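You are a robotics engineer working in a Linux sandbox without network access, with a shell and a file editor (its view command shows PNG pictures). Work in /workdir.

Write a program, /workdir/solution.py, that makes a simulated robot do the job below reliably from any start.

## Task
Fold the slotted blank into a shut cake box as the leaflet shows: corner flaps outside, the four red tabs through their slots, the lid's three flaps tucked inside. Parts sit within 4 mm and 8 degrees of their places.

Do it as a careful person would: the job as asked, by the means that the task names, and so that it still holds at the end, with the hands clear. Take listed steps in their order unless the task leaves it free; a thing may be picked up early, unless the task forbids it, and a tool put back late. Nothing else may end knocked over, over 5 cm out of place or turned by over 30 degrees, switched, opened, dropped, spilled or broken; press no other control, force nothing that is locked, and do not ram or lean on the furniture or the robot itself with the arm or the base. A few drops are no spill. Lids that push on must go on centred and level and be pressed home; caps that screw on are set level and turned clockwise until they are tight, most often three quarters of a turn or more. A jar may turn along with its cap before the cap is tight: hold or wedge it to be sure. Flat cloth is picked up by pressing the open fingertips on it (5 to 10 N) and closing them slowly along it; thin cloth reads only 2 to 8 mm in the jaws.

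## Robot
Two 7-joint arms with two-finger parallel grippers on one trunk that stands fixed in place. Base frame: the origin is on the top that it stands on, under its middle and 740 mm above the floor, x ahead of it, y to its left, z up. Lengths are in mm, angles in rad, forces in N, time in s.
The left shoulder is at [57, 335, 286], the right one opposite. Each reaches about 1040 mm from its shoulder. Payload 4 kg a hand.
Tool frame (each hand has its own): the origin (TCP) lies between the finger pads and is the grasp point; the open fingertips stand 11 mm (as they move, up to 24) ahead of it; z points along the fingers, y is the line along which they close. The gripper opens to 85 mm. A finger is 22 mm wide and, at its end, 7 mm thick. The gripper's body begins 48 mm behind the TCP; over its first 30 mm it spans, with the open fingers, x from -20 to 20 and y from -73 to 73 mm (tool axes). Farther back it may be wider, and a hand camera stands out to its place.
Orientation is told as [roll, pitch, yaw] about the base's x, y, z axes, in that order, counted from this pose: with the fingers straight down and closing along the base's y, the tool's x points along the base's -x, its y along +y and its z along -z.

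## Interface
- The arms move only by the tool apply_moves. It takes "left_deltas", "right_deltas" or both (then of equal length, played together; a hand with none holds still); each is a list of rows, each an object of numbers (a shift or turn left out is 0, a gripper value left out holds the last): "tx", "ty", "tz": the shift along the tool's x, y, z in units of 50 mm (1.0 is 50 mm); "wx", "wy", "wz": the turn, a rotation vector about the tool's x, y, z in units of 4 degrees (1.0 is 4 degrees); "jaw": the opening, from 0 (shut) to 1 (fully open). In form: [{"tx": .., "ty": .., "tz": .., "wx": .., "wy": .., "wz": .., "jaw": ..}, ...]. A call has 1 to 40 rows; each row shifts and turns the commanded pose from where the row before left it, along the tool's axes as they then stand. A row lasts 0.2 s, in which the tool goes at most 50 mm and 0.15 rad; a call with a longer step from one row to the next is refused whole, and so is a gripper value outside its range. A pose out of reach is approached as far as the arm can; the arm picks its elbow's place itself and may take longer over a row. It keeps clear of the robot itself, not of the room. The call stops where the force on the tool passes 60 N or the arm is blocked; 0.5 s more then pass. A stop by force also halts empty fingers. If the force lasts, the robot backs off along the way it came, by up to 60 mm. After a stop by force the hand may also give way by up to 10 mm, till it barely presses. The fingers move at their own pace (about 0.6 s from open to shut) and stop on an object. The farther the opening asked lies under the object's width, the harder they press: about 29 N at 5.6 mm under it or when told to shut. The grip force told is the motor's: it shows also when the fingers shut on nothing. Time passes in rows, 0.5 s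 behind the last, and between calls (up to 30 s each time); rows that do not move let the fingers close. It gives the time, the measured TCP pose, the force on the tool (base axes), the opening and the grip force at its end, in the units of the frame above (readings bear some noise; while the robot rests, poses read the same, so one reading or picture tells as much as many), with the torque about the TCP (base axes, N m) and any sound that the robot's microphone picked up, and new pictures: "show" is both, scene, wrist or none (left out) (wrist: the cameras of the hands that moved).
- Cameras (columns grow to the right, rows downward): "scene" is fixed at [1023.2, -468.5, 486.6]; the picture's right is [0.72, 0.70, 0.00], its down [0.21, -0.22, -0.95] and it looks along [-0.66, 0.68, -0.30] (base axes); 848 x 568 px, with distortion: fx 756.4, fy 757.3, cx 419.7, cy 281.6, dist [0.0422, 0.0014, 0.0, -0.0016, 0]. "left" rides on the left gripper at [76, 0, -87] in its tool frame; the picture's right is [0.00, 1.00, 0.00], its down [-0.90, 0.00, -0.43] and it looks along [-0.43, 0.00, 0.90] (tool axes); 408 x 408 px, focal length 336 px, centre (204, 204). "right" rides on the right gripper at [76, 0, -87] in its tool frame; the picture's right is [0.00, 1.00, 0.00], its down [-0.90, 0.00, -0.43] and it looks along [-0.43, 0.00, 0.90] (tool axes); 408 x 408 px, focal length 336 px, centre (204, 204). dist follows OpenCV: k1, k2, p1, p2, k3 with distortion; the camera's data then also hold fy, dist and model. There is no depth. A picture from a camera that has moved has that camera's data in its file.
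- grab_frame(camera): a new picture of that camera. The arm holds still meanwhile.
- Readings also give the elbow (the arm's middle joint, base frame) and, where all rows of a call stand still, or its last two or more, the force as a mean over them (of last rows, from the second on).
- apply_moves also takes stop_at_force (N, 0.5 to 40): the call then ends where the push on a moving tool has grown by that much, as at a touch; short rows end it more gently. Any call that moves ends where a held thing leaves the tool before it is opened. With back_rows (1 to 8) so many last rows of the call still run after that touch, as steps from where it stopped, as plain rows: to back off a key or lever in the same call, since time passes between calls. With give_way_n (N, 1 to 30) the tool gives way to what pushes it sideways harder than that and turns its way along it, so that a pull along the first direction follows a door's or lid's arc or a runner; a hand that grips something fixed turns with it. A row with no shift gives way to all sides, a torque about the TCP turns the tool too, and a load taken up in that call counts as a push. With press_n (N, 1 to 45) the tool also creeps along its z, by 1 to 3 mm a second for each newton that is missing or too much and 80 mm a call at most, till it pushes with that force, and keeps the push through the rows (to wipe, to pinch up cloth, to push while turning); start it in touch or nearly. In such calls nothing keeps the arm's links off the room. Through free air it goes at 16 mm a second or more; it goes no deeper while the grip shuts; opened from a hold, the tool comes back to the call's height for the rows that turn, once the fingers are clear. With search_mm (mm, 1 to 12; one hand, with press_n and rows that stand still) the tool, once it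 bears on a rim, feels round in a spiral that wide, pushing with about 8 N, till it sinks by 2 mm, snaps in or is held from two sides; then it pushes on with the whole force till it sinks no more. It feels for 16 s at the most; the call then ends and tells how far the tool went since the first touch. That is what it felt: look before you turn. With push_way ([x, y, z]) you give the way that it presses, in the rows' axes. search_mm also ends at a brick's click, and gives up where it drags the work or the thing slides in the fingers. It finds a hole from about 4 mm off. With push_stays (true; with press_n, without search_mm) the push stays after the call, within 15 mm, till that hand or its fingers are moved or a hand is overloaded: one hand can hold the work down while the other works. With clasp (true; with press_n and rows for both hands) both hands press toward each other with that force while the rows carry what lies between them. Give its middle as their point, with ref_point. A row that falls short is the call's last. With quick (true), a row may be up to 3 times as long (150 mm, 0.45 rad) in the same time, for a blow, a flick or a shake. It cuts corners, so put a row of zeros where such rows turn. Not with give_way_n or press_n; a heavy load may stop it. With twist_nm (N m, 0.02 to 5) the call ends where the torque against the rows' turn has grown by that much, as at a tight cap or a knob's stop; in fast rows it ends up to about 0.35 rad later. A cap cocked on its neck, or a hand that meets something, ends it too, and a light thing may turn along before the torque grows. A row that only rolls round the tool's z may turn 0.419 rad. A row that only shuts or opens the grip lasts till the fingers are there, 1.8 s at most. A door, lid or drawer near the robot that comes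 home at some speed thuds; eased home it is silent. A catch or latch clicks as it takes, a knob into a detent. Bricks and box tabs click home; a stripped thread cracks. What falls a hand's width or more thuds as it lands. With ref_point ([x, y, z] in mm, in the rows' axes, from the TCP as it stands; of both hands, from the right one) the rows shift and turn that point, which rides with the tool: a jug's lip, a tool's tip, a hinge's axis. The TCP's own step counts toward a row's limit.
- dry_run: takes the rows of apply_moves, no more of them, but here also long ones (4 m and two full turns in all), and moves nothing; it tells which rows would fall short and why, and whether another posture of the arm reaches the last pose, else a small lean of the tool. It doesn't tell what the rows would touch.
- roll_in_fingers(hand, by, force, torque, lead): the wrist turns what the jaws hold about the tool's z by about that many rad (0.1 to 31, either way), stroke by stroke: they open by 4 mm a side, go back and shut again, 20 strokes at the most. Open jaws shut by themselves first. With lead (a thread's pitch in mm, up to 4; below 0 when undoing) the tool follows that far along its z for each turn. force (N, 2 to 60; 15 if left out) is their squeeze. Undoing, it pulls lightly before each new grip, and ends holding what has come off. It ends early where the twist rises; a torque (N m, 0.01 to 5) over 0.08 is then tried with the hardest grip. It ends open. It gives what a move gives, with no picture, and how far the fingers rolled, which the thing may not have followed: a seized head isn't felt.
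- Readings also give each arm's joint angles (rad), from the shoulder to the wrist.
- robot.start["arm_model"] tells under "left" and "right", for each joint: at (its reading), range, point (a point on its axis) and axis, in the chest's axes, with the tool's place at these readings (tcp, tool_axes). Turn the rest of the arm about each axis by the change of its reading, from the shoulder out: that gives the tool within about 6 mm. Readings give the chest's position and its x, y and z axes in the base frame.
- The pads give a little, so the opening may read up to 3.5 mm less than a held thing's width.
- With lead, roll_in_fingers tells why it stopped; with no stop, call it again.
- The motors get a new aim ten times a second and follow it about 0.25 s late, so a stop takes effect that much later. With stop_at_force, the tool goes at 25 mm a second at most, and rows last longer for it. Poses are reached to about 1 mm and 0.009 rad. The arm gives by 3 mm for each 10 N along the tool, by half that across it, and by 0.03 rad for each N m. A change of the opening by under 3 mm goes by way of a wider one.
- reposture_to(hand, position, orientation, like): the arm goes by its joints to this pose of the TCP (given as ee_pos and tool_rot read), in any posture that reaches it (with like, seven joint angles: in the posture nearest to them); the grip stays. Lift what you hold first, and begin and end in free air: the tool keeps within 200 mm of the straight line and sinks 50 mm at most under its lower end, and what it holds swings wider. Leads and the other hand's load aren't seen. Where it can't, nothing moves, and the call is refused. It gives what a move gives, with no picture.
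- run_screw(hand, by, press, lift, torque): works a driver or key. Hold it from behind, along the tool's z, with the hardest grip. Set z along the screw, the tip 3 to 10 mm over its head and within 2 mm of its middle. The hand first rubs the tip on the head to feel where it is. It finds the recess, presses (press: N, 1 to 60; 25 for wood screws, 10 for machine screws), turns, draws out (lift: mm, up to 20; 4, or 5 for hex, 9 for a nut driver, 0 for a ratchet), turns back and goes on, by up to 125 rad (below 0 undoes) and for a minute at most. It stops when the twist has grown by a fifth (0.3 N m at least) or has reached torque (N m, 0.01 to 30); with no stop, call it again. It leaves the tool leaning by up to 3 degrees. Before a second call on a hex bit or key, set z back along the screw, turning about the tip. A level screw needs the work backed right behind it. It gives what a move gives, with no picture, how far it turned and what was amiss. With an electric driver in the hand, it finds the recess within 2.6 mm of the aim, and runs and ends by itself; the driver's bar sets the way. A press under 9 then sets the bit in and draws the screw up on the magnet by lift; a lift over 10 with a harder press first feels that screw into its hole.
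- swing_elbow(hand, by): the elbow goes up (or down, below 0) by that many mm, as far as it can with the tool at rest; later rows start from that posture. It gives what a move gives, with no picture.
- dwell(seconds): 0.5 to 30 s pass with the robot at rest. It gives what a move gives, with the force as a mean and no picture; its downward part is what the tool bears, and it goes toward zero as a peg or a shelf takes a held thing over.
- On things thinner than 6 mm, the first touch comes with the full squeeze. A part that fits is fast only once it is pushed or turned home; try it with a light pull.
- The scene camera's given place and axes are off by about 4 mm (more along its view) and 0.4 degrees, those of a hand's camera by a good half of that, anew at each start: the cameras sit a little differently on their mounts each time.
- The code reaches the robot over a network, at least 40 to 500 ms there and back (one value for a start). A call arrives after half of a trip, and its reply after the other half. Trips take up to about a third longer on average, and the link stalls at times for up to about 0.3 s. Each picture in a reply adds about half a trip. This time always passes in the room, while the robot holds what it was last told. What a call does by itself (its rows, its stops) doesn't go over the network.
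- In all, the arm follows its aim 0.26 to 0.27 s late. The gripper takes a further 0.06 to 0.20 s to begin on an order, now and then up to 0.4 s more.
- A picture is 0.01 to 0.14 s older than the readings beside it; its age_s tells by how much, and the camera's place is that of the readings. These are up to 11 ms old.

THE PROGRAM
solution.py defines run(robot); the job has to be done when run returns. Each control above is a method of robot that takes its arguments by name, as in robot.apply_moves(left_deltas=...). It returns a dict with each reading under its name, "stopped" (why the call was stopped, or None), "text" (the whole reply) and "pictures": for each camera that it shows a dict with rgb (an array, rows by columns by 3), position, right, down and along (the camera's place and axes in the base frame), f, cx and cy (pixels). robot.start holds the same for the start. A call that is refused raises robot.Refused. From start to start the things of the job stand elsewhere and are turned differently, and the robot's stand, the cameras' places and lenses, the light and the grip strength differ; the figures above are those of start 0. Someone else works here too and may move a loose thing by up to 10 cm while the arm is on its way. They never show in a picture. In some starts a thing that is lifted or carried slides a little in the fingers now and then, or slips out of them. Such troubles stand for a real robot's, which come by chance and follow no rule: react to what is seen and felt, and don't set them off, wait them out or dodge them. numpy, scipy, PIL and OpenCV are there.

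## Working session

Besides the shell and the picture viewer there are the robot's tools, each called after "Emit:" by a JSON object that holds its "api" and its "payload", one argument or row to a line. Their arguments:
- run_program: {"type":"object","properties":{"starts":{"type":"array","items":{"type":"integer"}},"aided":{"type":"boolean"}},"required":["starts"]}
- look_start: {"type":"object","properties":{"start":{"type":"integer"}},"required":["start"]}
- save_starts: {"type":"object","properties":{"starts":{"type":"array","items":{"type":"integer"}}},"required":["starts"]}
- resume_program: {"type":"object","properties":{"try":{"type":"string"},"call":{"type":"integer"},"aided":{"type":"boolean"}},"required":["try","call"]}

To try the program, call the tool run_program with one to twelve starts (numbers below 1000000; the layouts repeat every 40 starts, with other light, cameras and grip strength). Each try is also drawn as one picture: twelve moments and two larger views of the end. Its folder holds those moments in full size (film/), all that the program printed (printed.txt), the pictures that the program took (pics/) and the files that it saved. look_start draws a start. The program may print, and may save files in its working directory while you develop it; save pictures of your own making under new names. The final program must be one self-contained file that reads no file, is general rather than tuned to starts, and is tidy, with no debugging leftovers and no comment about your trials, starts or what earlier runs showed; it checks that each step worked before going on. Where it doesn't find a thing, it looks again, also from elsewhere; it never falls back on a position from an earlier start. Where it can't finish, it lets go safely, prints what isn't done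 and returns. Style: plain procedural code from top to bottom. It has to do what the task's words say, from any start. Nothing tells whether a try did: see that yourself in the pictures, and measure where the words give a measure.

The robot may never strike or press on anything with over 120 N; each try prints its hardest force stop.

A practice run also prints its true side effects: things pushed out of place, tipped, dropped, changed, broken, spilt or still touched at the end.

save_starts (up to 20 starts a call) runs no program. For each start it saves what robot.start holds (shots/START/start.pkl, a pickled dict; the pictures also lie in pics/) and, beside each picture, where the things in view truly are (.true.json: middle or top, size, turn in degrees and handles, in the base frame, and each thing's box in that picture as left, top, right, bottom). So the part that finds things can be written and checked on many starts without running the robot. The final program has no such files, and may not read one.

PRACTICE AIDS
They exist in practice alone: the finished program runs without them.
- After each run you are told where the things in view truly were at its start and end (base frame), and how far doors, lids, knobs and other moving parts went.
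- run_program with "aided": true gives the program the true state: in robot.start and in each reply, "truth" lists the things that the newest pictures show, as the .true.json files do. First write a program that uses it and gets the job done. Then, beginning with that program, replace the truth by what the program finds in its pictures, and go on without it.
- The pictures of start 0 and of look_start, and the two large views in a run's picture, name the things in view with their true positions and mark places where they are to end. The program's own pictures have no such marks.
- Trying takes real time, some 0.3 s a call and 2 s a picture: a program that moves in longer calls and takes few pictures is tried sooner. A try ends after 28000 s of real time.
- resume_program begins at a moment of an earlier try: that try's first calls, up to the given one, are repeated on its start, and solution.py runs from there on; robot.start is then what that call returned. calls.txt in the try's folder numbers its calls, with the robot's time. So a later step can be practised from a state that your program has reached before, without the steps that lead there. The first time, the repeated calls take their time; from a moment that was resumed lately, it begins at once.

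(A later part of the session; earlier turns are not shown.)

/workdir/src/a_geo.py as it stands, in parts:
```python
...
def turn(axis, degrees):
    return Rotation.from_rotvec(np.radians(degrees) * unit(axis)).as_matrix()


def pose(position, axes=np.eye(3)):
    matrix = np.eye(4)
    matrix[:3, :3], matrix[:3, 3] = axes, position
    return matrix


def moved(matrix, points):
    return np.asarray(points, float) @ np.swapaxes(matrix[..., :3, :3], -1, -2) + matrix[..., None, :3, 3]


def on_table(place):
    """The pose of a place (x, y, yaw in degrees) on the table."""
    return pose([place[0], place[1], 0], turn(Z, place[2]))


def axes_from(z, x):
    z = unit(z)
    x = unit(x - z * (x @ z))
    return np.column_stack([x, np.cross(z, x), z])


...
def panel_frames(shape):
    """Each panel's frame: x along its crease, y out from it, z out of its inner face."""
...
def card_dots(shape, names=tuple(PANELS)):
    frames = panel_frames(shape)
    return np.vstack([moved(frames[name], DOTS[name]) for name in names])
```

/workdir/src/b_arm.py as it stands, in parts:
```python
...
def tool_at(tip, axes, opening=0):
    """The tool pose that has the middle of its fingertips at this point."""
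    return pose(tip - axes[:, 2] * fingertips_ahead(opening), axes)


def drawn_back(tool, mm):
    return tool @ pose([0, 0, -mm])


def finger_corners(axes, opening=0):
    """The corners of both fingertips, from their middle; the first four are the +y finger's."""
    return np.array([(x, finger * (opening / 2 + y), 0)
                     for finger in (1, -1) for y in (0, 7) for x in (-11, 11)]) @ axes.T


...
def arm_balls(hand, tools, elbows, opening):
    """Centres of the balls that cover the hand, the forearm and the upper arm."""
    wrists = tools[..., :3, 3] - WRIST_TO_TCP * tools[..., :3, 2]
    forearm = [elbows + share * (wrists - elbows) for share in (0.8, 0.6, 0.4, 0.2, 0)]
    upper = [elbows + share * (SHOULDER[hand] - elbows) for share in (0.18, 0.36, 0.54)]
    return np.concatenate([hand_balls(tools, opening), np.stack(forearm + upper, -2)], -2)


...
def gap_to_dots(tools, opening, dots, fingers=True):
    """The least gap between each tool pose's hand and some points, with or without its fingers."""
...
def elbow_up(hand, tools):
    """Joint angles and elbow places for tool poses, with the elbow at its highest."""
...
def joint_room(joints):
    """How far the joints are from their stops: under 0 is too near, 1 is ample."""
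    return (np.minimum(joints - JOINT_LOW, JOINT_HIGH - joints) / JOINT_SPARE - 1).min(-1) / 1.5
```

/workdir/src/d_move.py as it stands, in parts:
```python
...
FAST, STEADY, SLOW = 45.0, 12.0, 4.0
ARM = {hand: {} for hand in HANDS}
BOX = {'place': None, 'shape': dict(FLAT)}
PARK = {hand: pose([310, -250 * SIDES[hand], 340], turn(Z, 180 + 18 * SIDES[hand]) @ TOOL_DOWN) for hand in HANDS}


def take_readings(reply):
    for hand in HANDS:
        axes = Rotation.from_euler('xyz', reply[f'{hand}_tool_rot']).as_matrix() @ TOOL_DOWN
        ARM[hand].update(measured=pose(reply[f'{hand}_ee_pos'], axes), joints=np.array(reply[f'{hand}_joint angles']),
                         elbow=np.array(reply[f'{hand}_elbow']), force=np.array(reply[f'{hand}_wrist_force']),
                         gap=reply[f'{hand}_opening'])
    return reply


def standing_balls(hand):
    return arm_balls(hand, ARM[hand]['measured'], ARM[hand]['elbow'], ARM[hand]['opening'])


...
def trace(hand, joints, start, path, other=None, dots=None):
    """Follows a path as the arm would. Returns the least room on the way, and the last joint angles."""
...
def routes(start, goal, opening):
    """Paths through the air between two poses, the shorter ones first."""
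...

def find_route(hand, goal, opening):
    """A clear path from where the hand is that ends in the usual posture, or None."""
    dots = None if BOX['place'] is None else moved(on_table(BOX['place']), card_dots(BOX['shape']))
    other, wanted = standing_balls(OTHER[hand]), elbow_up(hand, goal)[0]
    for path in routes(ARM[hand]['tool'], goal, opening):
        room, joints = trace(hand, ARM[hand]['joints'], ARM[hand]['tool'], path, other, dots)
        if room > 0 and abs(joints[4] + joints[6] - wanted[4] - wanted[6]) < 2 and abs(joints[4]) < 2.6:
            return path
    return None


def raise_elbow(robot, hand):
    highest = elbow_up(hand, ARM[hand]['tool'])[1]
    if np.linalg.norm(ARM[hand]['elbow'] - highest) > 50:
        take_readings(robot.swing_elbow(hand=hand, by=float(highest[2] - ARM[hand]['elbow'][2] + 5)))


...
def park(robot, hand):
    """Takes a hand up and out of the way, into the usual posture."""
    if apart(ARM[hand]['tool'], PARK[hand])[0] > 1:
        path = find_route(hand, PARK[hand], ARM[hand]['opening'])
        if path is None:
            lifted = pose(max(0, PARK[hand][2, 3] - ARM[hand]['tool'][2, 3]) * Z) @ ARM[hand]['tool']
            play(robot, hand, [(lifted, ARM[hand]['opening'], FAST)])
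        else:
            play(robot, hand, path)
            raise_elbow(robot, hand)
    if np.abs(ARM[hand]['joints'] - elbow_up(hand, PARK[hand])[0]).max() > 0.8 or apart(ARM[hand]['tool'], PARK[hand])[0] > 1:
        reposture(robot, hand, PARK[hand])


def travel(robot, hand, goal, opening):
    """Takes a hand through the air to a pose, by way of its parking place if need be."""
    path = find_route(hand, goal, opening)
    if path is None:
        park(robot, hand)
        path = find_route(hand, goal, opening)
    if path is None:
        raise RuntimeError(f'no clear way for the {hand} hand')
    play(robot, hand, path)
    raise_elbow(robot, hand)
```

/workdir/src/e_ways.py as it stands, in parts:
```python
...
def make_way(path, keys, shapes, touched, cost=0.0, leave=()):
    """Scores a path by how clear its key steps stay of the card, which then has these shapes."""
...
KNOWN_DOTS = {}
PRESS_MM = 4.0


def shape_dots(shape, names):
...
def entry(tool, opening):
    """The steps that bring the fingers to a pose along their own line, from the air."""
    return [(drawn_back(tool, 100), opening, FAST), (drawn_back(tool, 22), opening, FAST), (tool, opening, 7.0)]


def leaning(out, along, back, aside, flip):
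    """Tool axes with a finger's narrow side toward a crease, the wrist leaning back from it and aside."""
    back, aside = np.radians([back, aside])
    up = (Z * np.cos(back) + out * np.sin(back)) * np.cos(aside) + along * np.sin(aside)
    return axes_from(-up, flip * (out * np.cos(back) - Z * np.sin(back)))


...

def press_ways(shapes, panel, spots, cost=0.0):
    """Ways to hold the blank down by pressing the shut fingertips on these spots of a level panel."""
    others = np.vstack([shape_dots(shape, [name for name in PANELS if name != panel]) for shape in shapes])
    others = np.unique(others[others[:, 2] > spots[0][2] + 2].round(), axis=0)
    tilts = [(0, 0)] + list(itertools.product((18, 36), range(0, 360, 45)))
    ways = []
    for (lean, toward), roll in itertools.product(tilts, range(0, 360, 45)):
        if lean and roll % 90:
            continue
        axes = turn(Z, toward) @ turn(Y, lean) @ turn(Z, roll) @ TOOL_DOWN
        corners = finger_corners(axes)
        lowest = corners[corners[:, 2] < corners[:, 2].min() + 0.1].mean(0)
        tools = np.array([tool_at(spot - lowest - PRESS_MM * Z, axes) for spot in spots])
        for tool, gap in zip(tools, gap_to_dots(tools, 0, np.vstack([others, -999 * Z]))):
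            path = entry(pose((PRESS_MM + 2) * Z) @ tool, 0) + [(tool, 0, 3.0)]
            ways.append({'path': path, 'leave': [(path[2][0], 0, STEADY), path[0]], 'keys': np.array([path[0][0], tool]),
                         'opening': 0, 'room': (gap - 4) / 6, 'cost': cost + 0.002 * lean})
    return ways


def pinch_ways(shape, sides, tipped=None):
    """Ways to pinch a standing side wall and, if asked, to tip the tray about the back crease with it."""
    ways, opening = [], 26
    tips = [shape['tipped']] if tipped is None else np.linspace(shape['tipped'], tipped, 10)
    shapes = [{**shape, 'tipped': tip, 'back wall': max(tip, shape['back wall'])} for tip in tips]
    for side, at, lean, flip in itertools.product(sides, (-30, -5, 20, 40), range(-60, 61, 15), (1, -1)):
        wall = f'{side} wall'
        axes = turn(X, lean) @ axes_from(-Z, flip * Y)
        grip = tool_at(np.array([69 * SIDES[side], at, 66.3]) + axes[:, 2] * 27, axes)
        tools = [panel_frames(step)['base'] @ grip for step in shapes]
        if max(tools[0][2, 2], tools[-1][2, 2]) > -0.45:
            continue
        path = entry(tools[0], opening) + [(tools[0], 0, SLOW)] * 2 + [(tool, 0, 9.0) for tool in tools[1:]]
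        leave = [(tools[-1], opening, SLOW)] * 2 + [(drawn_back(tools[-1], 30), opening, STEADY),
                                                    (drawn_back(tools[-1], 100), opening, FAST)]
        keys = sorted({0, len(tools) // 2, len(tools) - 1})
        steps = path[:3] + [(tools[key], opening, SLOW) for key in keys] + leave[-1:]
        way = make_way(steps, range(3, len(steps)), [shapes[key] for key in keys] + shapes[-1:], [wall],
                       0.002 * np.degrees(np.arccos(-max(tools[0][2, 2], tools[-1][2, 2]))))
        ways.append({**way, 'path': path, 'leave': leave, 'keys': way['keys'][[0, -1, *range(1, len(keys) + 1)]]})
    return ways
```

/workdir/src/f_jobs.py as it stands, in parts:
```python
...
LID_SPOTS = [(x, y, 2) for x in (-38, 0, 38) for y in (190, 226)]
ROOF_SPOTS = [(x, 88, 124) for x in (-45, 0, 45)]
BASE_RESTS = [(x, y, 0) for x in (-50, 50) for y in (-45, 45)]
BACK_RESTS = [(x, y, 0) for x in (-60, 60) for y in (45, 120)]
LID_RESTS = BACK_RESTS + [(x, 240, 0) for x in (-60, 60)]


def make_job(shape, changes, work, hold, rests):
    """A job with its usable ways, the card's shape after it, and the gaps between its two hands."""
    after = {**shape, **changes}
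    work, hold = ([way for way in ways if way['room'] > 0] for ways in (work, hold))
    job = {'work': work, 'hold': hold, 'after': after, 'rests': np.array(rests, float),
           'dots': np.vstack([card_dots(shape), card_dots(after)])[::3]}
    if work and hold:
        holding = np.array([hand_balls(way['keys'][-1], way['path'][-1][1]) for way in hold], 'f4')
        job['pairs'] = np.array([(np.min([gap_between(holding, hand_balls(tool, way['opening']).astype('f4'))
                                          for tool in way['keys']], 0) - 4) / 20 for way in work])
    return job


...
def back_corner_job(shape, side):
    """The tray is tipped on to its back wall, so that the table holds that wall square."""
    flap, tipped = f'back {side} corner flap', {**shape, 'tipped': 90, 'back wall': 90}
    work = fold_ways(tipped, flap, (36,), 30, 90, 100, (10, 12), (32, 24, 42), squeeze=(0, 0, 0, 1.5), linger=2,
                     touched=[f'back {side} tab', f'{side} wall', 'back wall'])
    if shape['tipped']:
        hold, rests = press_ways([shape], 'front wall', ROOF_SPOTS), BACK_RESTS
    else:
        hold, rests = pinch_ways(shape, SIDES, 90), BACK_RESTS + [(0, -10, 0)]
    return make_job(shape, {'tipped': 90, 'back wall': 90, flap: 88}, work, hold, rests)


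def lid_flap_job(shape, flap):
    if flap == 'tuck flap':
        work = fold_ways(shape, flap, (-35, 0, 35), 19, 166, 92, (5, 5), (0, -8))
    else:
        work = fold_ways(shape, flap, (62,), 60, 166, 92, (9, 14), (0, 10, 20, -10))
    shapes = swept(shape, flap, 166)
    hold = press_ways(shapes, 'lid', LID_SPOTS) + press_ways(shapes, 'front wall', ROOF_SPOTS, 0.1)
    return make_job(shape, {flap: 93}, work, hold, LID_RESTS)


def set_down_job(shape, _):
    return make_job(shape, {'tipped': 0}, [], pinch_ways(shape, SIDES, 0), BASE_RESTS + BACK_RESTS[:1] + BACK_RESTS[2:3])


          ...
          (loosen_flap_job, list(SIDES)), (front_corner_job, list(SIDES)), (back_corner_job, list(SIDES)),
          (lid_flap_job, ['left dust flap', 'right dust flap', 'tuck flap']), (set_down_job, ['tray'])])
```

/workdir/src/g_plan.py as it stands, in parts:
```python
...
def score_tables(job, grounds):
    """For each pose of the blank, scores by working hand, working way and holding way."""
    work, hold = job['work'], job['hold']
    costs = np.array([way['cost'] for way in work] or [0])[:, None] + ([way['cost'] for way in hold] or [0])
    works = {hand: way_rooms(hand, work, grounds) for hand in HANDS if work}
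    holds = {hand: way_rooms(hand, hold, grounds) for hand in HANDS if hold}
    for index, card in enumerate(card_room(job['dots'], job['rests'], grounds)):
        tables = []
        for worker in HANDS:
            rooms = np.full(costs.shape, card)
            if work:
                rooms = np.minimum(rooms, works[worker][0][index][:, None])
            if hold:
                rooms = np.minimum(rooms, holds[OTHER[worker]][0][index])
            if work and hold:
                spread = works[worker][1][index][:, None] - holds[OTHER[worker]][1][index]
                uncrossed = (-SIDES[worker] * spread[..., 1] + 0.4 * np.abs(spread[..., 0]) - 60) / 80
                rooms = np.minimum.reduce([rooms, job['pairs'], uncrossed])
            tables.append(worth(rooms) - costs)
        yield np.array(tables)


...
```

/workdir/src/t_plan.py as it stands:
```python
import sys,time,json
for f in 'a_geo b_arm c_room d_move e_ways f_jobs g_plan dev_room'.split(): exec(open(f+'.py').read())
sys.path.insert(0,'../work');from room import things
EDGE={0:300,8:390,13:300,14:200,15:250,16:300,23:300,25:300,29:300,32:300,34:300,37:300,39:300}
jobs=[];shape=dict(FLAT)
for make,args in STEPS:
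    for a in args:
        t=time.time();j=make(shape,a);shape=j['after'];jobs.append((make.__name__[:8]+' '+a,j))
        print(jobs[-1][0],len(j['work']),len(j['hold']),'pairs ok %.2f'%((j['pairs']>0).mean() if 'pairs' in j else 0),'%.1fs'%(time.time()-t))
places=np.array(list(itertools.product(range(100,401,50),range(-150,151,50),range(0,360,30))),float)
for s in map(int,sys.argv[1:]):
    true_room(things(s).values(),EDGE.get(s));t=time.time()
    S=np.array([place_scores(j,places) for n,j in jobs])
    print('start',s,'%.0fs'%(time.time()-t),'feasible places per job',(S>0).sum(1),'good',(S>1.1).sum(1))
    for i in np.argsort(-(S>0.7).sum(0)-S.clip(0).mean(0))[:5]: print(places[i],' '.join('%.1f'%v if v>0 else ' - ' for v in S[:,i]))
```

```bash
cd /workdir/src
python3 - <<'E'
import re
s=open('d_move.py').read()
s=s.replace("pose([310, -250 * SIDES[hand], 340], turn(Z, 180 + 18 * SIDES[hand]) @ TOOL_DOWN)","pose([320, -300 * SIDES[hand], 350], turn(Z, 180 + 7 * SIDES[hand]) @ TOOL_DOWN)")
i=s.index('def find_route');j=s.index('def raise_elbow')
s=s[:i]+'''def find_route(hand, start, joints, goal, opening, other, dots):
    """A clear path between two poses that ends in the usual posture, or None."""
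    wanted = elbow_up(hand, goal)[0]
    for path in routes(start, goal, opening):
        room, reached = trace(hand, joints, start, path, other, dots)
        if room > 0 and abs(reached[4] + reached[6] - wanted[4] - wanted[6]) < 2 and abs(reached[4]) < 2.6:
            return path
    return None


def route_from_here(hand, goal, opening):
    dots = None if BOX['place'] is None else moved(on_table(BOX['place']), card_dots(BOX['shape']))
    return find_route(hand, ARM[hand]['tool'], ARM[hand]['joints'], goal, opening, standing_balls(OTHER[hand]), dots)


'''+s[j:]
s=s.replace("path = find_route(hand, PARK[hand], ARM[hand]['opening'])","path = route_from_here(hand, PARK[hand], ARM[hand]['opening'])")
s=s.replace("path = find_route(hand, goal, opening)","path = route_from_here(hand, goal, opening)")
s=s.replace("""

def take_readings""","""
PARKED = {hand: arm_balls(hand, PARK[hand], elbow_up(hand, PARK[hand])[1], 30) for hand in HANDS}


def take_readings""",1).replace("HANDS}\n\nPARKED","HANDS}\nPARKED")
open('d_move.py','w').write(s)

s=open('e_ways.py').read()
s=s.replace("def press_ways(shapes, panel, spots, cost=0.0):","def press_ways(shapes, panel, spots, cost=0.0, depth=4.0):").replace("PRESS_MM = 4.0\n","").replace("PRESS_MM","depth")
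i=s.index('def pinch_ways')
s=s[:i]+'''def pinch_ways(shape, sides, leans, tipped=None):
    """Ways to pinch a standing side wall and, if asked, to tip the tray about the back crease with it."""
    ways, opening = [], 26
    tips = [shape['tipped']] if tipped is None else np.linspace(shape['tipped'], tipped, 10)
    shapes = [{**shape, 'tipped': tip, 'back wall': max(tip, shape['back wall'])} for tip in tips]
    for side, at, lean, flip in itertools.product(sides, (-40, -15, 15, 40), leans, (1, -1)):
        axes = turn(X, lean) @ axes_from(-Z, flip * Y)
        below = min(24, 40 * np.cos(np.radians(lean)))
        grip = tool_at(np.array([69 * SIDES[side], at, 66.3 - below]), axes)
        tools = [panel_frames(step)['base'] @ grip for step in shapes]
        path = entry(tools[0], opening) + [(tools[0], 0, SLOW)] * 2 + [(tool, 0, 9.0) for tool in tools[1:]]
        leave = [(tools[-1], opening, SLOW)] * 2 + [(drawn_back(tools[-1], 30), opening, STEADY),
                                                    (drawn_back(tools[-1], 100), opening, FAST)]
        keys = sorted({0, len(tools) // 2, len(tools) - 1})
        steps = path[:3] + [(tools[key], opening, SLOW) for key in keys] + leave[-1:]
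        touched = [f'{side} wall', f'front {side} corner flap']
        way = make_way(steps, range(3, len(steps)), [shapes[key] for key in keys] + shapes[-1:], touched,
                       0.003 * np.degrees(np.arccos(-max(tools[0][2, 2], tools[-1][2, 2]))))
        ways.append({**way, 'path': path, 'leave': leave, 'keys': way['keys'][[0, -1, *range(1, len(keys) + 1)]]})
    return ways


def lid_ways(shape):
    """Ways to stroke the standing lid shut; the tip slides toward its crease and so keeps the box down."""
    ways = []
    for at, back, aside, flip in itertools.product((0, -25, 25), (25, 15, 35, 50), (-32, -16, 0, 16, 32), (1, -1)):
        axes = leaning(Y, X, back, aside, flip)
        corners, angles, arc = finger_corners(axes), np.linspace(shape['lid'], 91, 16), []
        for angle in angles:
            along, out, inner, start = panel_frames({**shape, 'lid': angle})['lid'][:3].T
            spot = start + at * along + np.interp(angle, [0, 50], [112, 92]) * out - inner
            arc.append(tool_at(spot - corners[corners @ inner > (corners @ inner).max() - 0.1].mean(0), axes))
        path = entry(pose(12 * Y) @ arc[0], 0) + [(tool, 0, 6.0) for tool in arc + arc[-1:] * 3]
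        path += [(pose(8 * Z) @ arc[-1], 0, SLOW), (drawn_back(arc[-1], 100), 0, FAST)]
        keys = np.array([0, 5, 10, 15])
        ways.append(make_way(path, keys + 3, [{**shape, 'lid': angles[key]} for key in keys], ['lid', 'tuck flap'],
                             0.004 * (abs(back - 25) + abs(aside) / 2 + abs(at))))
    return ways


'''
open('e_ways.py','w').write(s)

s=open('f_jobs.py').read()
s=s.replace("pinch_ways(shape, SIDES, 90)","pinch_ways(shape, SIDES, TIPPING_LEANS, 90)").replace("pinch_ways(shape, SIDES, 0)","pinch_ways(shape, SIDES, TIPPING_LEANS, 0)")
s=s.replace("LID_RESTS = ","TIPPING_LEANS = range(5, 80, 10)\nLID_RESTS = ")
s=s.replace("""

STEPS =""","""

def lid_job(shape, _):
    return make_job(shape, {'lid': 90}, lid_ways(shape), [], BASE_RESTS)


STEPS =""").replace("(set_down_job, ['tray'])])","(set_down_job, ['tray']),\n          (lid_job, ['lid'])])")
open('f_jobs.py','w').write(s)
E
time python3 t_plan.py 19 14 28 9
```

```text
side_wal left 120 325 pairs ok 0.37 2.1s
side_wal right 120 163 pairs ok 0.44 1.4s
tab_job front left 12 222 pairs ok 0.50 0.1s
tab_job front right 12 222 pairs ok 0.50 0.1s
tab_job back left 12 222 pairs ok 0.51 0.1s
tab_job back right 12 222 pairs ok 0.51 0.1s
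loosen_f left 18 222 pairs ok 0.63 0.3s
loosen_f right 18 222 pairs ok 0.63 0.3s
front_co left 24 125 pairs ok 0.49 0.3s
front_co right 24 125 pairs ok 0.47 0.2s
back_cor left 22 30 pairs ok 0.70 0.6s
back_cor right 22 216 pairs ok 0.90 0.3s
lid_flap left dust flap 16 336 pairs ok 0.60 0.6s
lid_flap right dust flap 16 296 pairs ok 0.65 0.6s
lid_flap tuck flap 47 255 pairs ok 0.70 0.9s
set_down tray 0 22 pairs ok 0.00 0.4s
lid_job lid 120 0 pairs ok 0.00 0.6s
start 19 23s feasible places per job [278 273 244 249 239 245 202 197 173 248  11 249 139 141 345  31 489] good [115 119 118 121 116 123 109 115  76 141   0 129  73  79 219   4 432]
[300. 100. 150.] 1.4 1.4 1.2 1.2 1.5 1.5 1.4 1.4 1.2 1.5  -  1.0 0.9  -  1.3  -  1.5
[200. 100. 270.] 1.4 1.4 0.7 1.2 1.5 1.5 1.5 1.5 1.3 1.2  -  1.5 0.9 1.1  -   -  1.5
[250. 150. 210.] 1.3 1.2 1.4 1.4 1.3 1.5 1.2 1.4  -  1.2  -  1.3 1.0 1.3 0.7  -  1.5
[300.  50. 150.] 1.4 1.3 1.3 1.2 0.9 1.3 1.4 1.3 1.2 1.5  -  0.9 0.9  -  1.3  -  1.5
[300.   0.  30.] 1.0 1.0 1.0 1.0 1.0 1.0 1.0 1.0 1.2 1.4  -  0.9 1.1  -  1.0  -  1.5
start 14 7s feasible places per job [67 61 38 38 38 38 15 15 29 36  1 58 18 16 71 10 96] good [ 6  8  7  7  5  5  1  2  3  4  0 14  2  3 19  0 57]
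[100. 100.  90.] 0.9 0.8 1.0 0.9  -  0.9  -  1.0 1.0 0.8  -   -   -  1.0 1.1 0.8 1.3
[ 100. -100.   90.] 0.8 0.9 0.9 1.0 0.9  -  0.9  -  0.8 1.0  -   -  1.0  -  1.1 0.8 1.3
[100. -50.  90.] 0.9 0.7 1.0 1.1 1.0  -  1.0  -   -   -   -   -  0.7  -  0.9 0.9 1.1
[ 100. -150.  120.] 1.2  -   -  1.1  -  0.9  -  1.4 1.0  -   -  1.0  -  1.3 1.2  -  1.4
[100. 150.  90.] 1.2 1.2 1.2 1.3  -   -   -  0.8 1.0  -   -   -   -  1.0 1.2  -  1.3
start 28 10s feasible places per job [ 56  63  47  56  46  55  23  34  24  60   0  94  29  37 170   5 254] good [  7  10   8   9   2   7   2   5   1   6   0  16   3   5  69   0 186]
[100. 100.  90.] 0.9 0.8 1.0 0.9  -  0.9  -  1.0 1.0 0.8  -   -   -  1.0 1.1 0.8 1.3
[150. 100.  60.] 0.8 1.1 1.3 0.7  -  1.2  -   -  1.2 1.1  -  1.2 0.9  -  1.1  -  1.5
[200. 100.  90.] 1.0 1.0 1.0 1.0 1.0  -   -  1.0  -  0.9  -   -   -  1.0 1.0  -  1.5
[150. 150. 330.] 1.4 1.3 1.2 1.4  -  0.9  -  0.8  -  1.4  -   -   -   -  0.8  -  1.4
[100. 150.  60.]  -  1.2 1.1 1.3 0.9  -  1.3  -   -  1.0  -   -  1.3  -  1.2  -  1.4
start 9 11s feasible places per job [ 80  64  71  61  66  53  45  36  33  75   5  96  57  37 195  15 286] good [ 11  10  14  15  12   5  13   8   3  10   0  21  15   7  95   1 221]
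[ 100. -100.   90.] 0.8 0.9 0.9 1.0 0.9  -  0.9  -  0.8 1.0  -   -  1.0  -  1.1 0.8 1.3
[ 150. -150.  210.] 1.3 1.3 1.4 1.2 1.4  -  1.4  -  1.3 1.4  -   -  1.3  -  1.3 0.6 1.4
[ 150. -100.  210.] 1.1 1.1 1.3  -  0.9 1.0 1.1  -  1.2  -   -   -  1.3  -  1.3 1.0 1.5
[150. -50. 210.] 0.9 0.8 1.0  -  0.8 0.9 1.0  -   -   -  0.7 0.9  -   -  1.3 1.2 1.4
[ 200. -150.  210.] 0.5 1.4 1.5 1.5 0.6  -  1.2  -  1.4 1.4  -   -  1.4  -  1.3 1.0 1.5
real	1m2.140s
user	1m0.378s
sys	0m0.873s
```

```bash
cd /workdir/src; cat > t_tip.py <<'E'
import sys,time,json
for f in 'a_geo b_arm c_room d_move e_ways f_jobs g_plan dev_room'.split(): exec(open(f+'.py').read())
sys.path.insert(0,'../work');from room import things
shape=dict(FLAT)
shape.update({'left wall':90,'right wall':90,'front wall':90,'front left corner flap':88,'front right corner flap':88,'back left corner flap':52,'back right corner flap':52})
for k in shape:
    if k.endswith('tab'): shape[k]=87
W=pinch_ways(shape,['left'],TIPPING_LEANS,90)
for w,p in zip(W,itertools.product((-40,-15,15,40),TIPPING_LEANS,(1,-1))): print(p,'%.1f'%w['room'],end=' | ' if p[2]==1 else '\n')
# free-space: which leans about which direction are reachable
np.set_printoptions(linewidth=200,precision=0,suppress=True)
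for r in (200,280,360,440,520):
  print('range',r)
  for d in range(0,181,30):
    best=0
    for lean in range(0,95,5):
        ok=False
        for roll in range(0,360,30):
            T=pose(SHOULDER['right']*[1,1,0]+[r*0.6,r*0.8,80],turn(Z,53+d)@turn(Y,-lean)@turn(Z,roll)@TOOL_DOWN)
            q,_=elbow_up('right',T); ok|=joint_room(q)>0
        if not ok: break
        best=lean
    print('  fingers toward',d,':',best,end='')
  print()
E
python3 t_tip.py
```

```text
(-40, 5, 1) -0.7 | (-40, 5, -1) 1.3
(-40, 15, 1) 0.2 | (-40, 15, -1) 0.2
(-40, 25, 1) -1.1 | (-40, 25, -1) -1.1
(-40, 35, 1) -2.5 | (-40, 35, -1) -2.5
(-40, 45, 1) -2.8 | (-40, 45, -1) -2.8
(-40, 55, 1) -1.7 | (-40, 55, -1) -1.7
(-40, 65, 1) -1.8 | (-40, 65, -1) -1.8
(-40, 75, 1) -2.3 | (-40, 75, -1) -3.6
(-15, 5, 1) -6.5 | (-15, 5, -1) 2.4
(-15, 15, 1) -1.1 | (-15, 15, -1) 1.9
(-15, 25, 1) 1.8 | (-15, 25, -1) 1.8
(-15, 35, 1) 0.4 | (-15, 35, -1) 0.4
(-15, 45, 1) -1.7 | (-15, 45, -1) -1.7
(-15, 55, 1) -3.2 | (-15, 55, -1) -3.2
(-15, 65, 1) -2.7 | (-15, 65, -1) -2.7
(-15, 75, 1) -2.2 | (-15, 75, -1) -3.6
(15, 5, 1) -9.2 | (15, 5, -1) -1.5
(15, 15, 1) -7.7 | (15, 15, -1) 2.0
(15, 25, 1) -2.3 | (15, 25, -1) 1.9
(15, 35, 1) 2.5 | (15, 35, -1) 2.5
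(15, 45, 1) 1.2 | (15, 45, -1) 1.2
(15, 55, 1) -0.6 | (15, 55, -1) -0.6
(15, 65, 1) -1.5 | (15, 65, -1) -1.5
(15, 75, 1) -3.1 | (15, 75, -1) -3.6
(40, 5, 1) -13.3 | (40, 5, -1) -7.3
(40, 15, 1) -9.4 | (40, 15, -1) -2.3
(40, 25, 1) -7.8 | (40, 25, -1) -1.5
(40, 35, 1) -2.3 | (40, 35, -1) -1.4
(40, 45, 1) -1.1 | (40, 45, -1) -1.1
(40, 55, 1) -1.1 | (40, 55, -1) -1.0
(40, 65, 1) -3.3 | (40, 65, -1) -3.3
(40, 75, 1) -6.0 | (40, 75, -1) -6.0
range 200
  fingers toward 0 : 0  fingers toward 30 : 0  fingers toward 60 : 0  fingers toward 90 : 0  fingers toward 120 : 0  fingers toward 150 : 0  fingers toward 180 : 0
range 280
  fingers toward 0 : 5  fingers toward 30 : 10  fingers toward 60 : 20  fingers toward 90 : 90  fingers toward 120 : 90  fingers toward 150 : 80  fingers toward 180 : 75
range 360
  fingers toward 0 : 20  fingers toward 30 : 25  fingers toward 60 : 90  fingers toward 90 : 90  fingers toward 120 : 85  fingers toward 150 : 65  fingers toward 180 : 60
range 440
  fingers toward 0 : 35  fingers toward 30 : 55  fingers toward 60 : 90  fingers toward 90 : 90  fingers toward 120 : 70  fingers toward 150 : 55  fingers toward 180 : 45
range 520
  fingers toward 0 : 60  fingers toward 30 : 90  fingers toward 60 : 90  fingers toward 90 : 90  fingers toward 120 : 60  fingers toward 150 : 40  fingers toward 180 : 35
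```

```bash
cd /workdir/src; python3 - <<'E'
s=open('e_ways.py').read()
i=s.index('def press_ways')
s=s[:i]+'''def face_arc(axes, frames, spots):
    """Tool poses that keep the tip's leading corner on these spots of a turning panel's outer face."""
    corners = finger_corners(axes)
    reach = corners @ frames[0][:3, 2]
    leading = corners[reach > reach.max() - 0.1].mean(0)
    return [tool_at(moved(frame, [[*spot, -1]])[0] - leading - frame[:3, 2] * ((corners - leading) @ frame[:3, 2]).max(), axes)
            for frame, spot in zip(frames, spots)]


def tipping_ways(shape):
    """Ways to tip the tray over on to its back wall with a fingertip, which then stays to hold it down."""
    shapes = [{**shape, 'tipped': angle, 'back wall': angle} for angle in np.linspace(0, 90, 19)]
    frames, keys, ways = [panel_frames(step)['front wall'] for step in shapes], [0, 6, 12, 18], []
    for at, back, aside, flip in itertools.product((-35, 35), (20, 10, 32), (-32, -16, 0, 16, 32), (1, -1)):
        arc = face_arc(leaning(-Y, X, back, aside, flip), frames, [(at, 50)] * len(frames))
        path = entry(pose(-8 * Y) @ arc[0], 0) + [(pose(0.7 * Y) @ arc[0], 0, 3.0)]
        path += [(tool, 0, 7.0) for tool in arc[1:]] + [(pose(-3 * Z) @ arc[-1], 0, 2.0)]
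        ways.append(make_way(path, np.add(keys, 3), [shapes[key] for key in keys], ['front wall'],
                             0.004 * (abs(back - 20) + abs(aside) / 2),
                             [(pose(6 * Z) @ arc[-1], 0, SLOW), (drawn_back(arc[-1], 100), 0, FAST)]))
    return ways


def lid_ways(shape):
    """Ways to stroke the standing lid shut; the tip slides toward its crease and so keeps the box down."""
    shapes = [{**shape, 'lid': angle} for angle in np.linspace(shape['lid'], 91, 16)]
    frames, keys, ways = [panel_frames(step)['lid'] for step in shapes], [0, 5, 10, 15], []
    for at, back, aside, flip in itertools.product((0, -25, 25), (25, 15, 35), (-32, -16, 0, 16, 32), (1, -1)):
        arc = face_arc(leaning(Y, X, back, aside, flip), frames,
                       [(at, np.interp(step['lid'], [0, 50], [112, 98])) for step in shapes])
        path = entry(pose(12 * Y) @ arc[0], 0) + [(tool, 0, 6.0) for tool in arc + arc[-1:] * 3]
        path += [(pose(8 * Z) @ arc[-1], 0, SLOW), (drawn_back(arc[-1], 100), 0, FAST)]
        ways.append(make_way(path, np.add(keys, 3), [shapes[key] for key in keys], ['lid', 'tuck flap'],
                             0.004 * (abs(back - 25) + abs(aside) / 2 + abs(at))))
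    return ways


PRESS_AXES = [turn(Z, toward) @ turn(Y, lean) @ turn(Z, roll) @ TOOL_DOWN
              for lean in (0, 18, 36) for toward in range(0, 360, 45) for roll in range(0, 360, 90) if lean or toward < 90]
DRAG_AXES = [turn(Z, toward) @ turn(Y, lean) @ turn(Z, roll) @ TOOL_DOWN
             for lean in (0, 24) for toward in range(0, 360, 90) for roll in (0, 180) if lean or not roll]


def press_ways(shapes, panel, spots, cost=0.0, depth=4.0, choices=PRESS_AXES):
    """Ways to hold the blank down by pressing the shut fingertips on these spots of a level panel."""
    others = np.vstack([shape_dots(shape, [name for name in PANELS if name != panel]) for shape in shapes])
    others = np.unique(others[others[:, 2] > spots[0][2] + 2].round(), axis=0)
    ways = []
    for axes in choices:
        corners = finger_corners(axes)
        lowest = corners[corners[:, 2] < corners[:, 2].min() + 0.1].mean(0)
        tools = np.array([tool_at(spot - lowest - depth * Z, axes) for spot in spots])
        for tool, gap in zip(tools, gap_to_dots(tools, 0, np.vstack([others, -999 * Z]))):
            path = entry(pose((depth + 2) * Z) @ tool, 0) + [(tool, 0, 3.0)]
            ways.append({'path': path, 'leave': [(path[2][0], 0, STEADY), path[0]], 'keys': np.array([path[0][0], tool]),
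                         'opening': 0, 'room': (gap - 4) / 6, 'cost': cost + 0.12 * np.arccos(-axes[2, 2])})
    return ways


def pinch_ways(shape, panel, spots, height, leans, motion=None):
    """Ways to pinch a standing panel and to go on through some (place, shape) steps with it."""
    ways, opening, motion = [], 26, motion or [((0, 0, 0), shape)]
    frames = [panel_frames({**step, panel: 90})[panel] for _, step in motion]
    touched = [panel] + [f'{end} {panel[:-5]} corner flap' for end in ('front', 'back') if panel.endswith('wall')]
    keys = sorted({0, len(motion) // 2, len(motion) - 1})
    for at, lean, flip in itertools.product(spots, leans, (1, -1)):
        axes = turn(Z, lean) @ axes_from(-Y, flip * X)
        grip = tool_at(np.array([at, height - min(24, 40 * np.cos(np.radians(lean))), 0]), axes)
        steps = [(frames[key] @ grip, opening, SLOW) for key in [0] + keys]
        way = make_way(steps, range(1, len(steps)), [motion[key][1] for key in keys], touched,
                       0.17 * max(np.arccos(-tool[2, 2]) for tool, _, _ in steps))
        tools = [on_table(place) @ frame @ grip for (place, _), frame in zip(motion, frames)]
        way['path'] = entry(tools[0], opening) + [(tools[0], 0, SLOW)] * 2 + [(tool, 0, 9.0) for tool in tools[1:]]
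        way['leave'] = [(tools[-1], opening, SLOW)] * 2 + entry(tools[-1], opening)[1::-1]
        way['keys'] = np.array([way['path'][0][0]] + [way['leave'][-1][0]] * (len(keys) > 1) + [tools[key] for key in keys])
        ways.append(way)
    return ways


'''
open('e_ways.py','w').write(s)

s=open('f_jobs.py').read()
s=s.replace("TIPPING_LEANS = range(5, 80, 10)\n","")
s=s.replace('''def make_job(shape, changes, work, hold, rests):''','''def make_job(shape, changes, work, hold, rests, shift=(0, 0, 0)):''')
s=s.replace("""    job = {'work': work, 'hold': hold, 'after': after, 'rests': np.array(rests, float),
           'dots': np.vstack([card_dots(shape), card_dots(after)])[::3]}""","""    job = {'work': work, 'hold': hold, 'after': after, 'shift': shift, 'rests': np.array(rests, float),
           'dots': np.vstack([card_dots(shape), moved(on_table(shift), card_dots(after))])[::3]}""")
i=s.index("    if shape['tipped']:");j=s.index('def lid_flap_job')
s=s[:i]+'''    if shape['tipped']:
        return make_job(shape, {flap: 88}, work, press_ways([shape], 'front wall', ROOF_SPOTS), BACK_RESTS)
    rests = LID_RESTS + [(0, -10, 0)]
    first = make_job(shape, {}, tipping_ways(shape), press_ways([tipped], 'lid', LID_SPOTS), rests)
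    return {**make_job(shape, {**tipped, flap: 88}, work, first['work'], rests), 'first': first}


'''+s[j:]
i=s.index("def set_down_job");j=s.index('def lid_job')
s=s[:i]+'''def set_down_job(shape, swing):
    """The tray goes back on to its base, and may swing about the middle of its back crease meanwhile."""
    motion = [((*(61 * Y - turn(Z, share * swing) @ (61 * Y))[:2], share * swing), {**shape, 'tipped': 90 * (1 - share)})
              for share in np.linspace(0, 1, 13)]
    hold = [way for side in SIDES for way in pinch_ways(shape, f'{side} wall', (-15, 0, 15, 25), 66.3, (15, 25, 35, 45), motion)]
    rests = np.vstack([moved(on_table(motion[-1][0]), BASE_RESTS), BACK_RESTS])
    return make_job(shape, {'tipped': 0}, [], hold, rests, motion[-1][0])


'''+s[j:]
s=s.replace("(set_down_job, ['tray'])","(set_down_job, [0, -35, 35])")
open('f_jobs.py','w').write(s)

s=open('g_plan.py').read()
s=s.replace("""    for index, card in enumerate(card_room""","""    firsts = 'first' in job and score_tables(job['first'], grounds)
    for index, card in enumerate(card_room""")
s=s.replace("        yield np.array(tables)","        yield np.minimum(tables, next(firsts).max(2)[::-1, None] if firsts else np.inf)")
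open('g_plan.py','w').write(s)
s=open('t_plan.py').read()
s=s.replace("j=make(shape,a);shape=j['after'];jobs.append((make.__name__[:8]+' '+a,j))","j=make(shape if a not in(35,-35) else old,a);old=shape if a==0 else old;shape=j['after'];jobs.append((make.__name__[:8]+' '+str(a),j))").replace("jobs=[];","old=None;jobs=[];")
open('t_plan.py','w').write(s)
E
time python3 t_plan.py 19 14 28 9 | tail -32
```

```text
set_down 35 0 30 pairs ok 0.00 0.1s
lid_job lid 90 0 pairs ok 0.00 0.2s
start 19 29s feasible places per job [278 273 244 249 239 245 202 197 173 248 175 249 139 141 345  21  23  24
 489] good [115 119 118 121 116 123 109 115  76 141  47 129  73  79 219   4   3   5
 432]
[350.  50. 120.] 1.0 1.4 1.3 1.5 1.3 1.4 1.4 1.5  -  1.4 1.2 1.1 1.3  -  1.1  -   -  1.0 1.5
[300.  50. 120.] 1.3 1.3 1.4 1.4 1.4 1.4 1.3 1.2  -  1.4 1.4 1.2 0.9  -  1.0  -   -  1.2 1.5
[300.  50. 150.] 1.4 1.3 1.3 1.2 0.9 1.3 1.4 1.3 1.2 1.5 0.7 0.9 0.9  -  1.3  -   -   -  1.5
[300. 150. 150.] 1.4 1.4 1.1 1.0 1.5 1.5 1.5 1.4 1.4 0.5 1.1 1.4 1.1  -  1.3  -   -   -  1.5
[300. 100. 150.] 1.4 1.4 1.2 1.2 1.5 1.5 1.4 1.4 1.2 1.5 0.6 1.0 0.9  -  1.3  -   -   -  1.5
start 14 8s feasible places per job [67 61 38 38 38 38 15 15 29 36 38 58 18 16 71  6  3  3 96] good [ 6  8  7  7  5  5  1  2  3  4  6 14  2  3 19  0  0  0 57]
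[100. 100.  90.] 0.9 0.8 1.0 0.9  -  0.9  -  1.0 1.0 0.8  -   -   -  1.0 1.1 0.9 0.9  -  1.3
[ 100. -100.   90.] 0.8 0.9 0.9 1.0 0.9  -  0.9  -  0.8 1.0  -   -  1.0  -  1.1 0.9  -  0.9 1.3
[100. -50.  90.] 0.9 0.7 1.0 1.1 1.0  -  1.0  -   -   -   -   -  0.7  -  0.9 0.9  -  0.8 1.0
[100. 100. 180.] 0.9  -  0.9  -  0.9  -  1.0  -  0.9 0.8 0.9  -  1.0  -  1.1  -   -   -  1.4
[100.  50.  90.] 0.7  -  1.1 1.0  -  1.0  -  1.0  -   -   -   -   -  0.7 0.9 0.8 0.8  -  1.0
start 28 12s feasible places per job [ 56  63  47  56  46  55  23  34  24  60  24  94  29  37 170   5   4   4
 255] good [  7  10   8   9   2   7   2   5   1   6   0  16   3   5  69   0   0   0
 188]
[100. 100.  90.] 0.9 0.8 1.0 0.9  -  0.9  -  1.0 1.0 0.8  -   -   -  1.0 1.1 0.9 0.9  -  1.3
[150. 100.  60.] 0.8 1.1 1.3 0.7  -  1.2  -   -  1.2 1.1  -  1.2 0.9  -  1.1  -   -   -  1.5
[100. 150.  60.]  -  1.2 1.1 1.3 0.9  -  1.3  -   -  1.0 1.0  -  1.3  -  1.2  -   -   -  1.4
[200. 100.  90.] 1.0 1.0 1.0 1.0 1.0  -   -  1.0  -  0.9  -   -   -  1.0 1.0  -   -   -  1.5
[100. 150.  30.] 0.9 0.9  -  1.1 1.0 1.0  -   -   -  1.0 1.1 1.1  -   -  0.9  -   -   -  1.3
start 9 14s feasible places per job [ 80  64  71  61  66  53  45  36  33  75  63  96  57  37 195  11   8   6
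 286] good [ 11  10  14  15  12   5  13   8   3  10  17  20  15   7  95   2   0   0
 221]
[ 100. -100.   90.] 0.8 0.9 0.9 1.0 0.9  -  0.9  -  0.8 1.0  -   -  1.0  -  1.1 0.9  -  0.9 1.3
[ 150. -150.  210.] 1.3 1.3 1.4 1.2 1.4  -  1.4  -  1.3 1.4  -   -  1.3  -  1.3 0.7  -   -  1.4
[ 150. -100.  210.] 1.1 1.1 1.3  -  0.9 1.0 1.1  -  1.2  -   -   -  1.3  -  1.3 1.2 0.6  -  1.5
[ 200. -100.  180.]  -  1.2 0.7  -  1.1 1.1 1.3  -  1.0  -  1.3 1.1 1.2  -  1.2  -   -   -  1.4
[ 150. -150.   60.]  -  1.0 1.0 0.9 1.0 1.0 1.0  -   -  1.0 1.0 1.0 0.9  -   -   -   -   -  1.5
real	1m15.495s
user	1m11.231s
sys	0m0.819s
```

```bash
cd /workdir/src; wc -l *.py; sed -n 1,200p f_jobs.py | sed -n 48,110p; grep -n "^def " e_ways.py d_move.py g_plan.py; python3 -c "
import json;d=json.load(open('../shots/19/pics/000_scene.true.json'))
for t in d['things']:
    if 'sturdy' in t['name']: print({k:v for k,v in t.items() if k not in('box','size')})
" | cut -c1-330
```

```text
  130 a_geo.py
  130 b_arm.py
   45 c_room.py
  144 d_move.py
   12 dev_room.py
  209 e_ways.py
   95 f_jobs.py
   89 g_plan.py
   15 t_plan.py
   24 t_tip.py
  893 total
def front_corner_job(shape, side):
    changes = {'front wall': 90, f'front {side} corner flap': 88}
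    hold = press_ways(swept(shape, 'front wall', 90), 'base', BASE_SPOTS)
    return make_job(shape, changes, wrap_ways(shape, side), hold, BASE_RESTS)


def back_corner_job(shape, side):
    """The tray is tipped on to its back wall, so that the table holds that wall square."""
    flap, tipped = f'back {side} corner flap', {**shape, 'tipped': 90, 'back wall': 90}
    work = fold_ways(tipped, flap, (36,), 30, 90, 100, (10, 12), (32, 24, 42), squeeze=(0, 0, 0, 1.5), linger=2,
                     touched=[f'back {side} tab', f'{side} wall', 'back wall'])
    if shape['tipped']:
        return make_job(shape, {flap: 88}, work, press_ways([shape], 'front wall', ROOF_SPOTS), BACK_RESTS)
    rests = LID_RESTS + [(0, -10, 0)]
    first = make_job(shape, {}, tipping_ways(shape), press_ways([tipped], 'lid', LID_SPOTS), rests)
    return {**make_job(shape, {**tipped, flap: 88}, work, first['work'], rests), 'first': first}


def lid_flap_job(shape, flap):
    if flap == 'tuck flap':
        work = fold_ways(shape, flap, (-35, 0, 35), 19, 166, 92, (5, 5), (0, -8))
    else:
        work = fold_ways(shape, flap, (62,), 60, 166, 92, (9, 14), (0, 10, 20, -10))
    shapes = swept(shape, flap, 166)
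    hold = press_ways(shapes, 'lid', LID_SPOTS) + press_ways(shapes, 'front wall', ROOF_SPOTS, 0.1)
    return make_job(shape, {flap: 93}, work, hold, LID_RESTS)


def set_down_job(shape, swing):
    """The tray goes back on to its base, and may swing about the middle of its back crease meanwhile."""
    motion = [((*(61 * Y - turn(Z, share * swing) @ (61 * Y))[:2], share * swing), {**shape, 'tipped': 90 * (1 - share)})
              for share in np.linspace(0, 1, 13)]
    hold = [way for side in SIDES for way in pinch_ways(shape, f'{side} wall', (-15, 0, 15, 25), 66.3, (15, 25, 35, 45), motion)]
    rests = np.vstack([moved(on_table(motion[-1][0]), BASE_RESTS), BACK_RESTS])
    return make_job(shape, {'tipped': 0}, [], hold, rests, motion[-1][0])


def lid_job(shape, _):
    return make_job(shape, {'lid': 90}, lid_ways(shape), [], BASE_RESTS)


STEPS = ([(side_wall_job, list(SIDES)),
          (tab_job, [f'{end} {side}' for end in ('front', 'back') for side in SIDES]),
          (loosen_flap_job, list(SIDES)), (front_corner_job, list(SIDES)), (back_corner_job, list(SIDES)),
          (lid_flap_job, ['left dust flap', 'right dust flap', 'tuck flap']), (set_down_job, [0, -35, 35]),
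          (lid_job, ['lid'])])


e_ways.py:6:def make_way(path, keys, shapes, touched, cost=0.0, leave=()):
e_ways.py:22:def shape_dots(shape, names):
e_ways.py:31:def entry(tool, opening):
e_ways.py:36:def leaning(out, along, back, aside, flip):
e_ways.py:43:def pushing(axes, lead, frame, at, length, depth, squeeze):
e_ways.py:57:def fold_arc(shape, panel, axes, lead, at, length, goal, depths, squeeze):
e_ways.py:66:def fold_ways(shape, panel, spots, length, goal, rest, depths, backs, asides=(-32, -16, 0, 16, 32),
e_ways.py:87:def tab_ways(shape, corner):
e_ways.py:105:def wrap_ways(shape, side):
e_ways.py:131:def face_arc(axes, frames, spots):
e_ways.py:140:def tipping_ways(shape):
e_ways.py:154:def lid_ways(shape):
e_ways.py:174:def press_ways(shapes, panel, spots, cost=0.0, depth=4.0, choices=PRESS_AXES):
e_ways.py:190:def pinch_ways(shape, panel, spots, height, leans, motion=None):
d_move.py:10:def take_readings(reply):
d_move.py:19:def standing_balls(hand):
d_move.py:23:def play(robot, hand, path, **options):
d_move.py:43:def trace(hand, joints, start, path, other=None, dots=None):
d_move.py:66:def lean_and_roll(tool):
d_move.py:74:def routes(start, goal, opening):
d_move.py:91:def find_route(hand, start, joints, goal, opening, other, dots):
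d_move.py:101:def route_from_here(hand, goal, opening):
d_move.py:106:def raise_elbow(robot, hand):
d_move.py:112:def reposture(robot, hand, tool):
d_move.py:119:def park(robot, hand):
d_move.py:133:def travel(robot, hand, goal, opening):
g_plan.py:3:def way_rooms(hand, ways, grounds):
g_plan.py:15:def worth(rooms):
g_plan.py:19:def score_tables(job, grounds):
g_plan.py:42:def place_scores(job, places):
g_plan.py:53:def placed(path, ground):
g_plan.py:57:def try_way(hand, way, ground, other=None):
g_plan.py:66:def plan_job(job, place):
{'name': 'sturdy cake box', 'centre': [220.0, -12.0, 1.0], 'yaw': -166.0, 'tilt': 0, 'foot_top_z': [0.0, 2.0]}
{'name': 'sturdy cake box left dust flap', 'centre': [350.0, -174.0, 6.0], 'handles': [[378.0, -168.0, 13.0]], 'moves': 'turns', 'axis': [0.24, -0.97, 0.0], 'pivot': [330.0, -177.0, 1.0], 'now': 14.0, 'shut_open': [90.0, 0.0]}
{'name': 'sturdy cake box front left tab', 'centre': [304.0, 90.0, 12.0], 'moves': 'turns', 'axis': [0.23, -0.95, -0.21], 'pivot': [299.0, 89.0, 10.0], 'now': 16.0, 'shut_open': [84.0, 0.0]}
{'name': 'sturdy cake box back left tab', 'centre': [342.0, -64.0, 8.0], 'moves': 'turns', 'axis': [0.24, -0.97, 0.0], 'pivot': [337.0, -66.0, 6.0], 'now': 16.0, 'shut_open': [84.0, 0.0]}
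{'name': 'sturdy cake box tuck flap', 'centre': [282.0, -262.0, 4.0], 'handles': [[282.0, -263.0, 4.0]], 'moves': 'turns', 'axis': [-0.97, -0.24, 0.0], 'pivot': [280.0, -252.0, 1.0], 'now': 16.0, 'shut_open': [90.0, 0.0]}
{'name': 'sturdy cake box back left corner flap', 'centre': [325.0, -82.0, 3.0], 'moves': 'turns', 'axis': [0.24, -0.97, 0.0], 'pivot': [312.0, -87.0, 1.0], 'now': 10.0, 'shut_open': [90.0, 0.0]}
{'name': 'sturdy cake box front left corner flap', 'centre': [280.0, 98.0, 10.0], 'moves': 'turns', 'axis': [0.23, -0.95, -0.21], 'pivot': [266.0, 97.0, 8.0], 'now': 10.0, 'shut_open': [90.0, 0.0]}
{'name': 'sturdy cake box lid', 'centre': [265.0, -194.0, 1.0], 'moves': 'turns', 'axis': [-0.97, -0.24, 0.0], 'pivot': [251.0, -136.0, 1.0], 'now': -0.0, 'shut_open': [90.0, 0.0]}
{'name': 'sturdy cake box left wall', 'centre': [319.0, 13.0, 9.0], 'handles': [[343.0, 19.0, 15.0]], 'moves': 'turns', 'axis': [0.24, -0.97, 0.0], 'pivot': [287.0, 5.0, 1.0], 'now': 14.0, 'shut_open': [90.0, 0.0]}
{'name': 'sturdy cake box back wall', 'centre': [243.0, -103.0, 1.0], 'moves': 'turns', 'axis': [-0.97, -0.24, 0.0], 'pivot': [235.0, -71.0, 1.0], 'now': -0.0, 'shut_open': [90.0, 0.0]}
{'name': 'sturdy cake box right dust flap', 'centre': [181.0, -215.0, 6.0], 'handles': [[153.0, -224.0, 13.0]], 'moves': 'turns', 'axis': [-0.24, 0.97, 0.0], 'pivot': [200.0, -209.0, 1.0], 'now': 14.0, 'shut_open': [90.0, 0.0]}
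{'name': 'sturdy cake box front wall', 'centre': [198.0, 79.0, 8.0], 'moves': 'turns', 'axis': [0.97, 0.24, 0.0], 'pivot': [205.0, 48.0, 1.0], 'now': 12.0, 'shut_open': [90.0, 0.0]}
{'name': 'sturdy cake box back right corner flap', 'centre': [160.0, -123.0, 3.0], 'moves': 'turns', 'axis': [-0.24, 0.97, 0.0], 'pivot': [174.0, -121.0, 1.0], 'now': 10.0, 'shut_open': [90.0, 0.0]}
```

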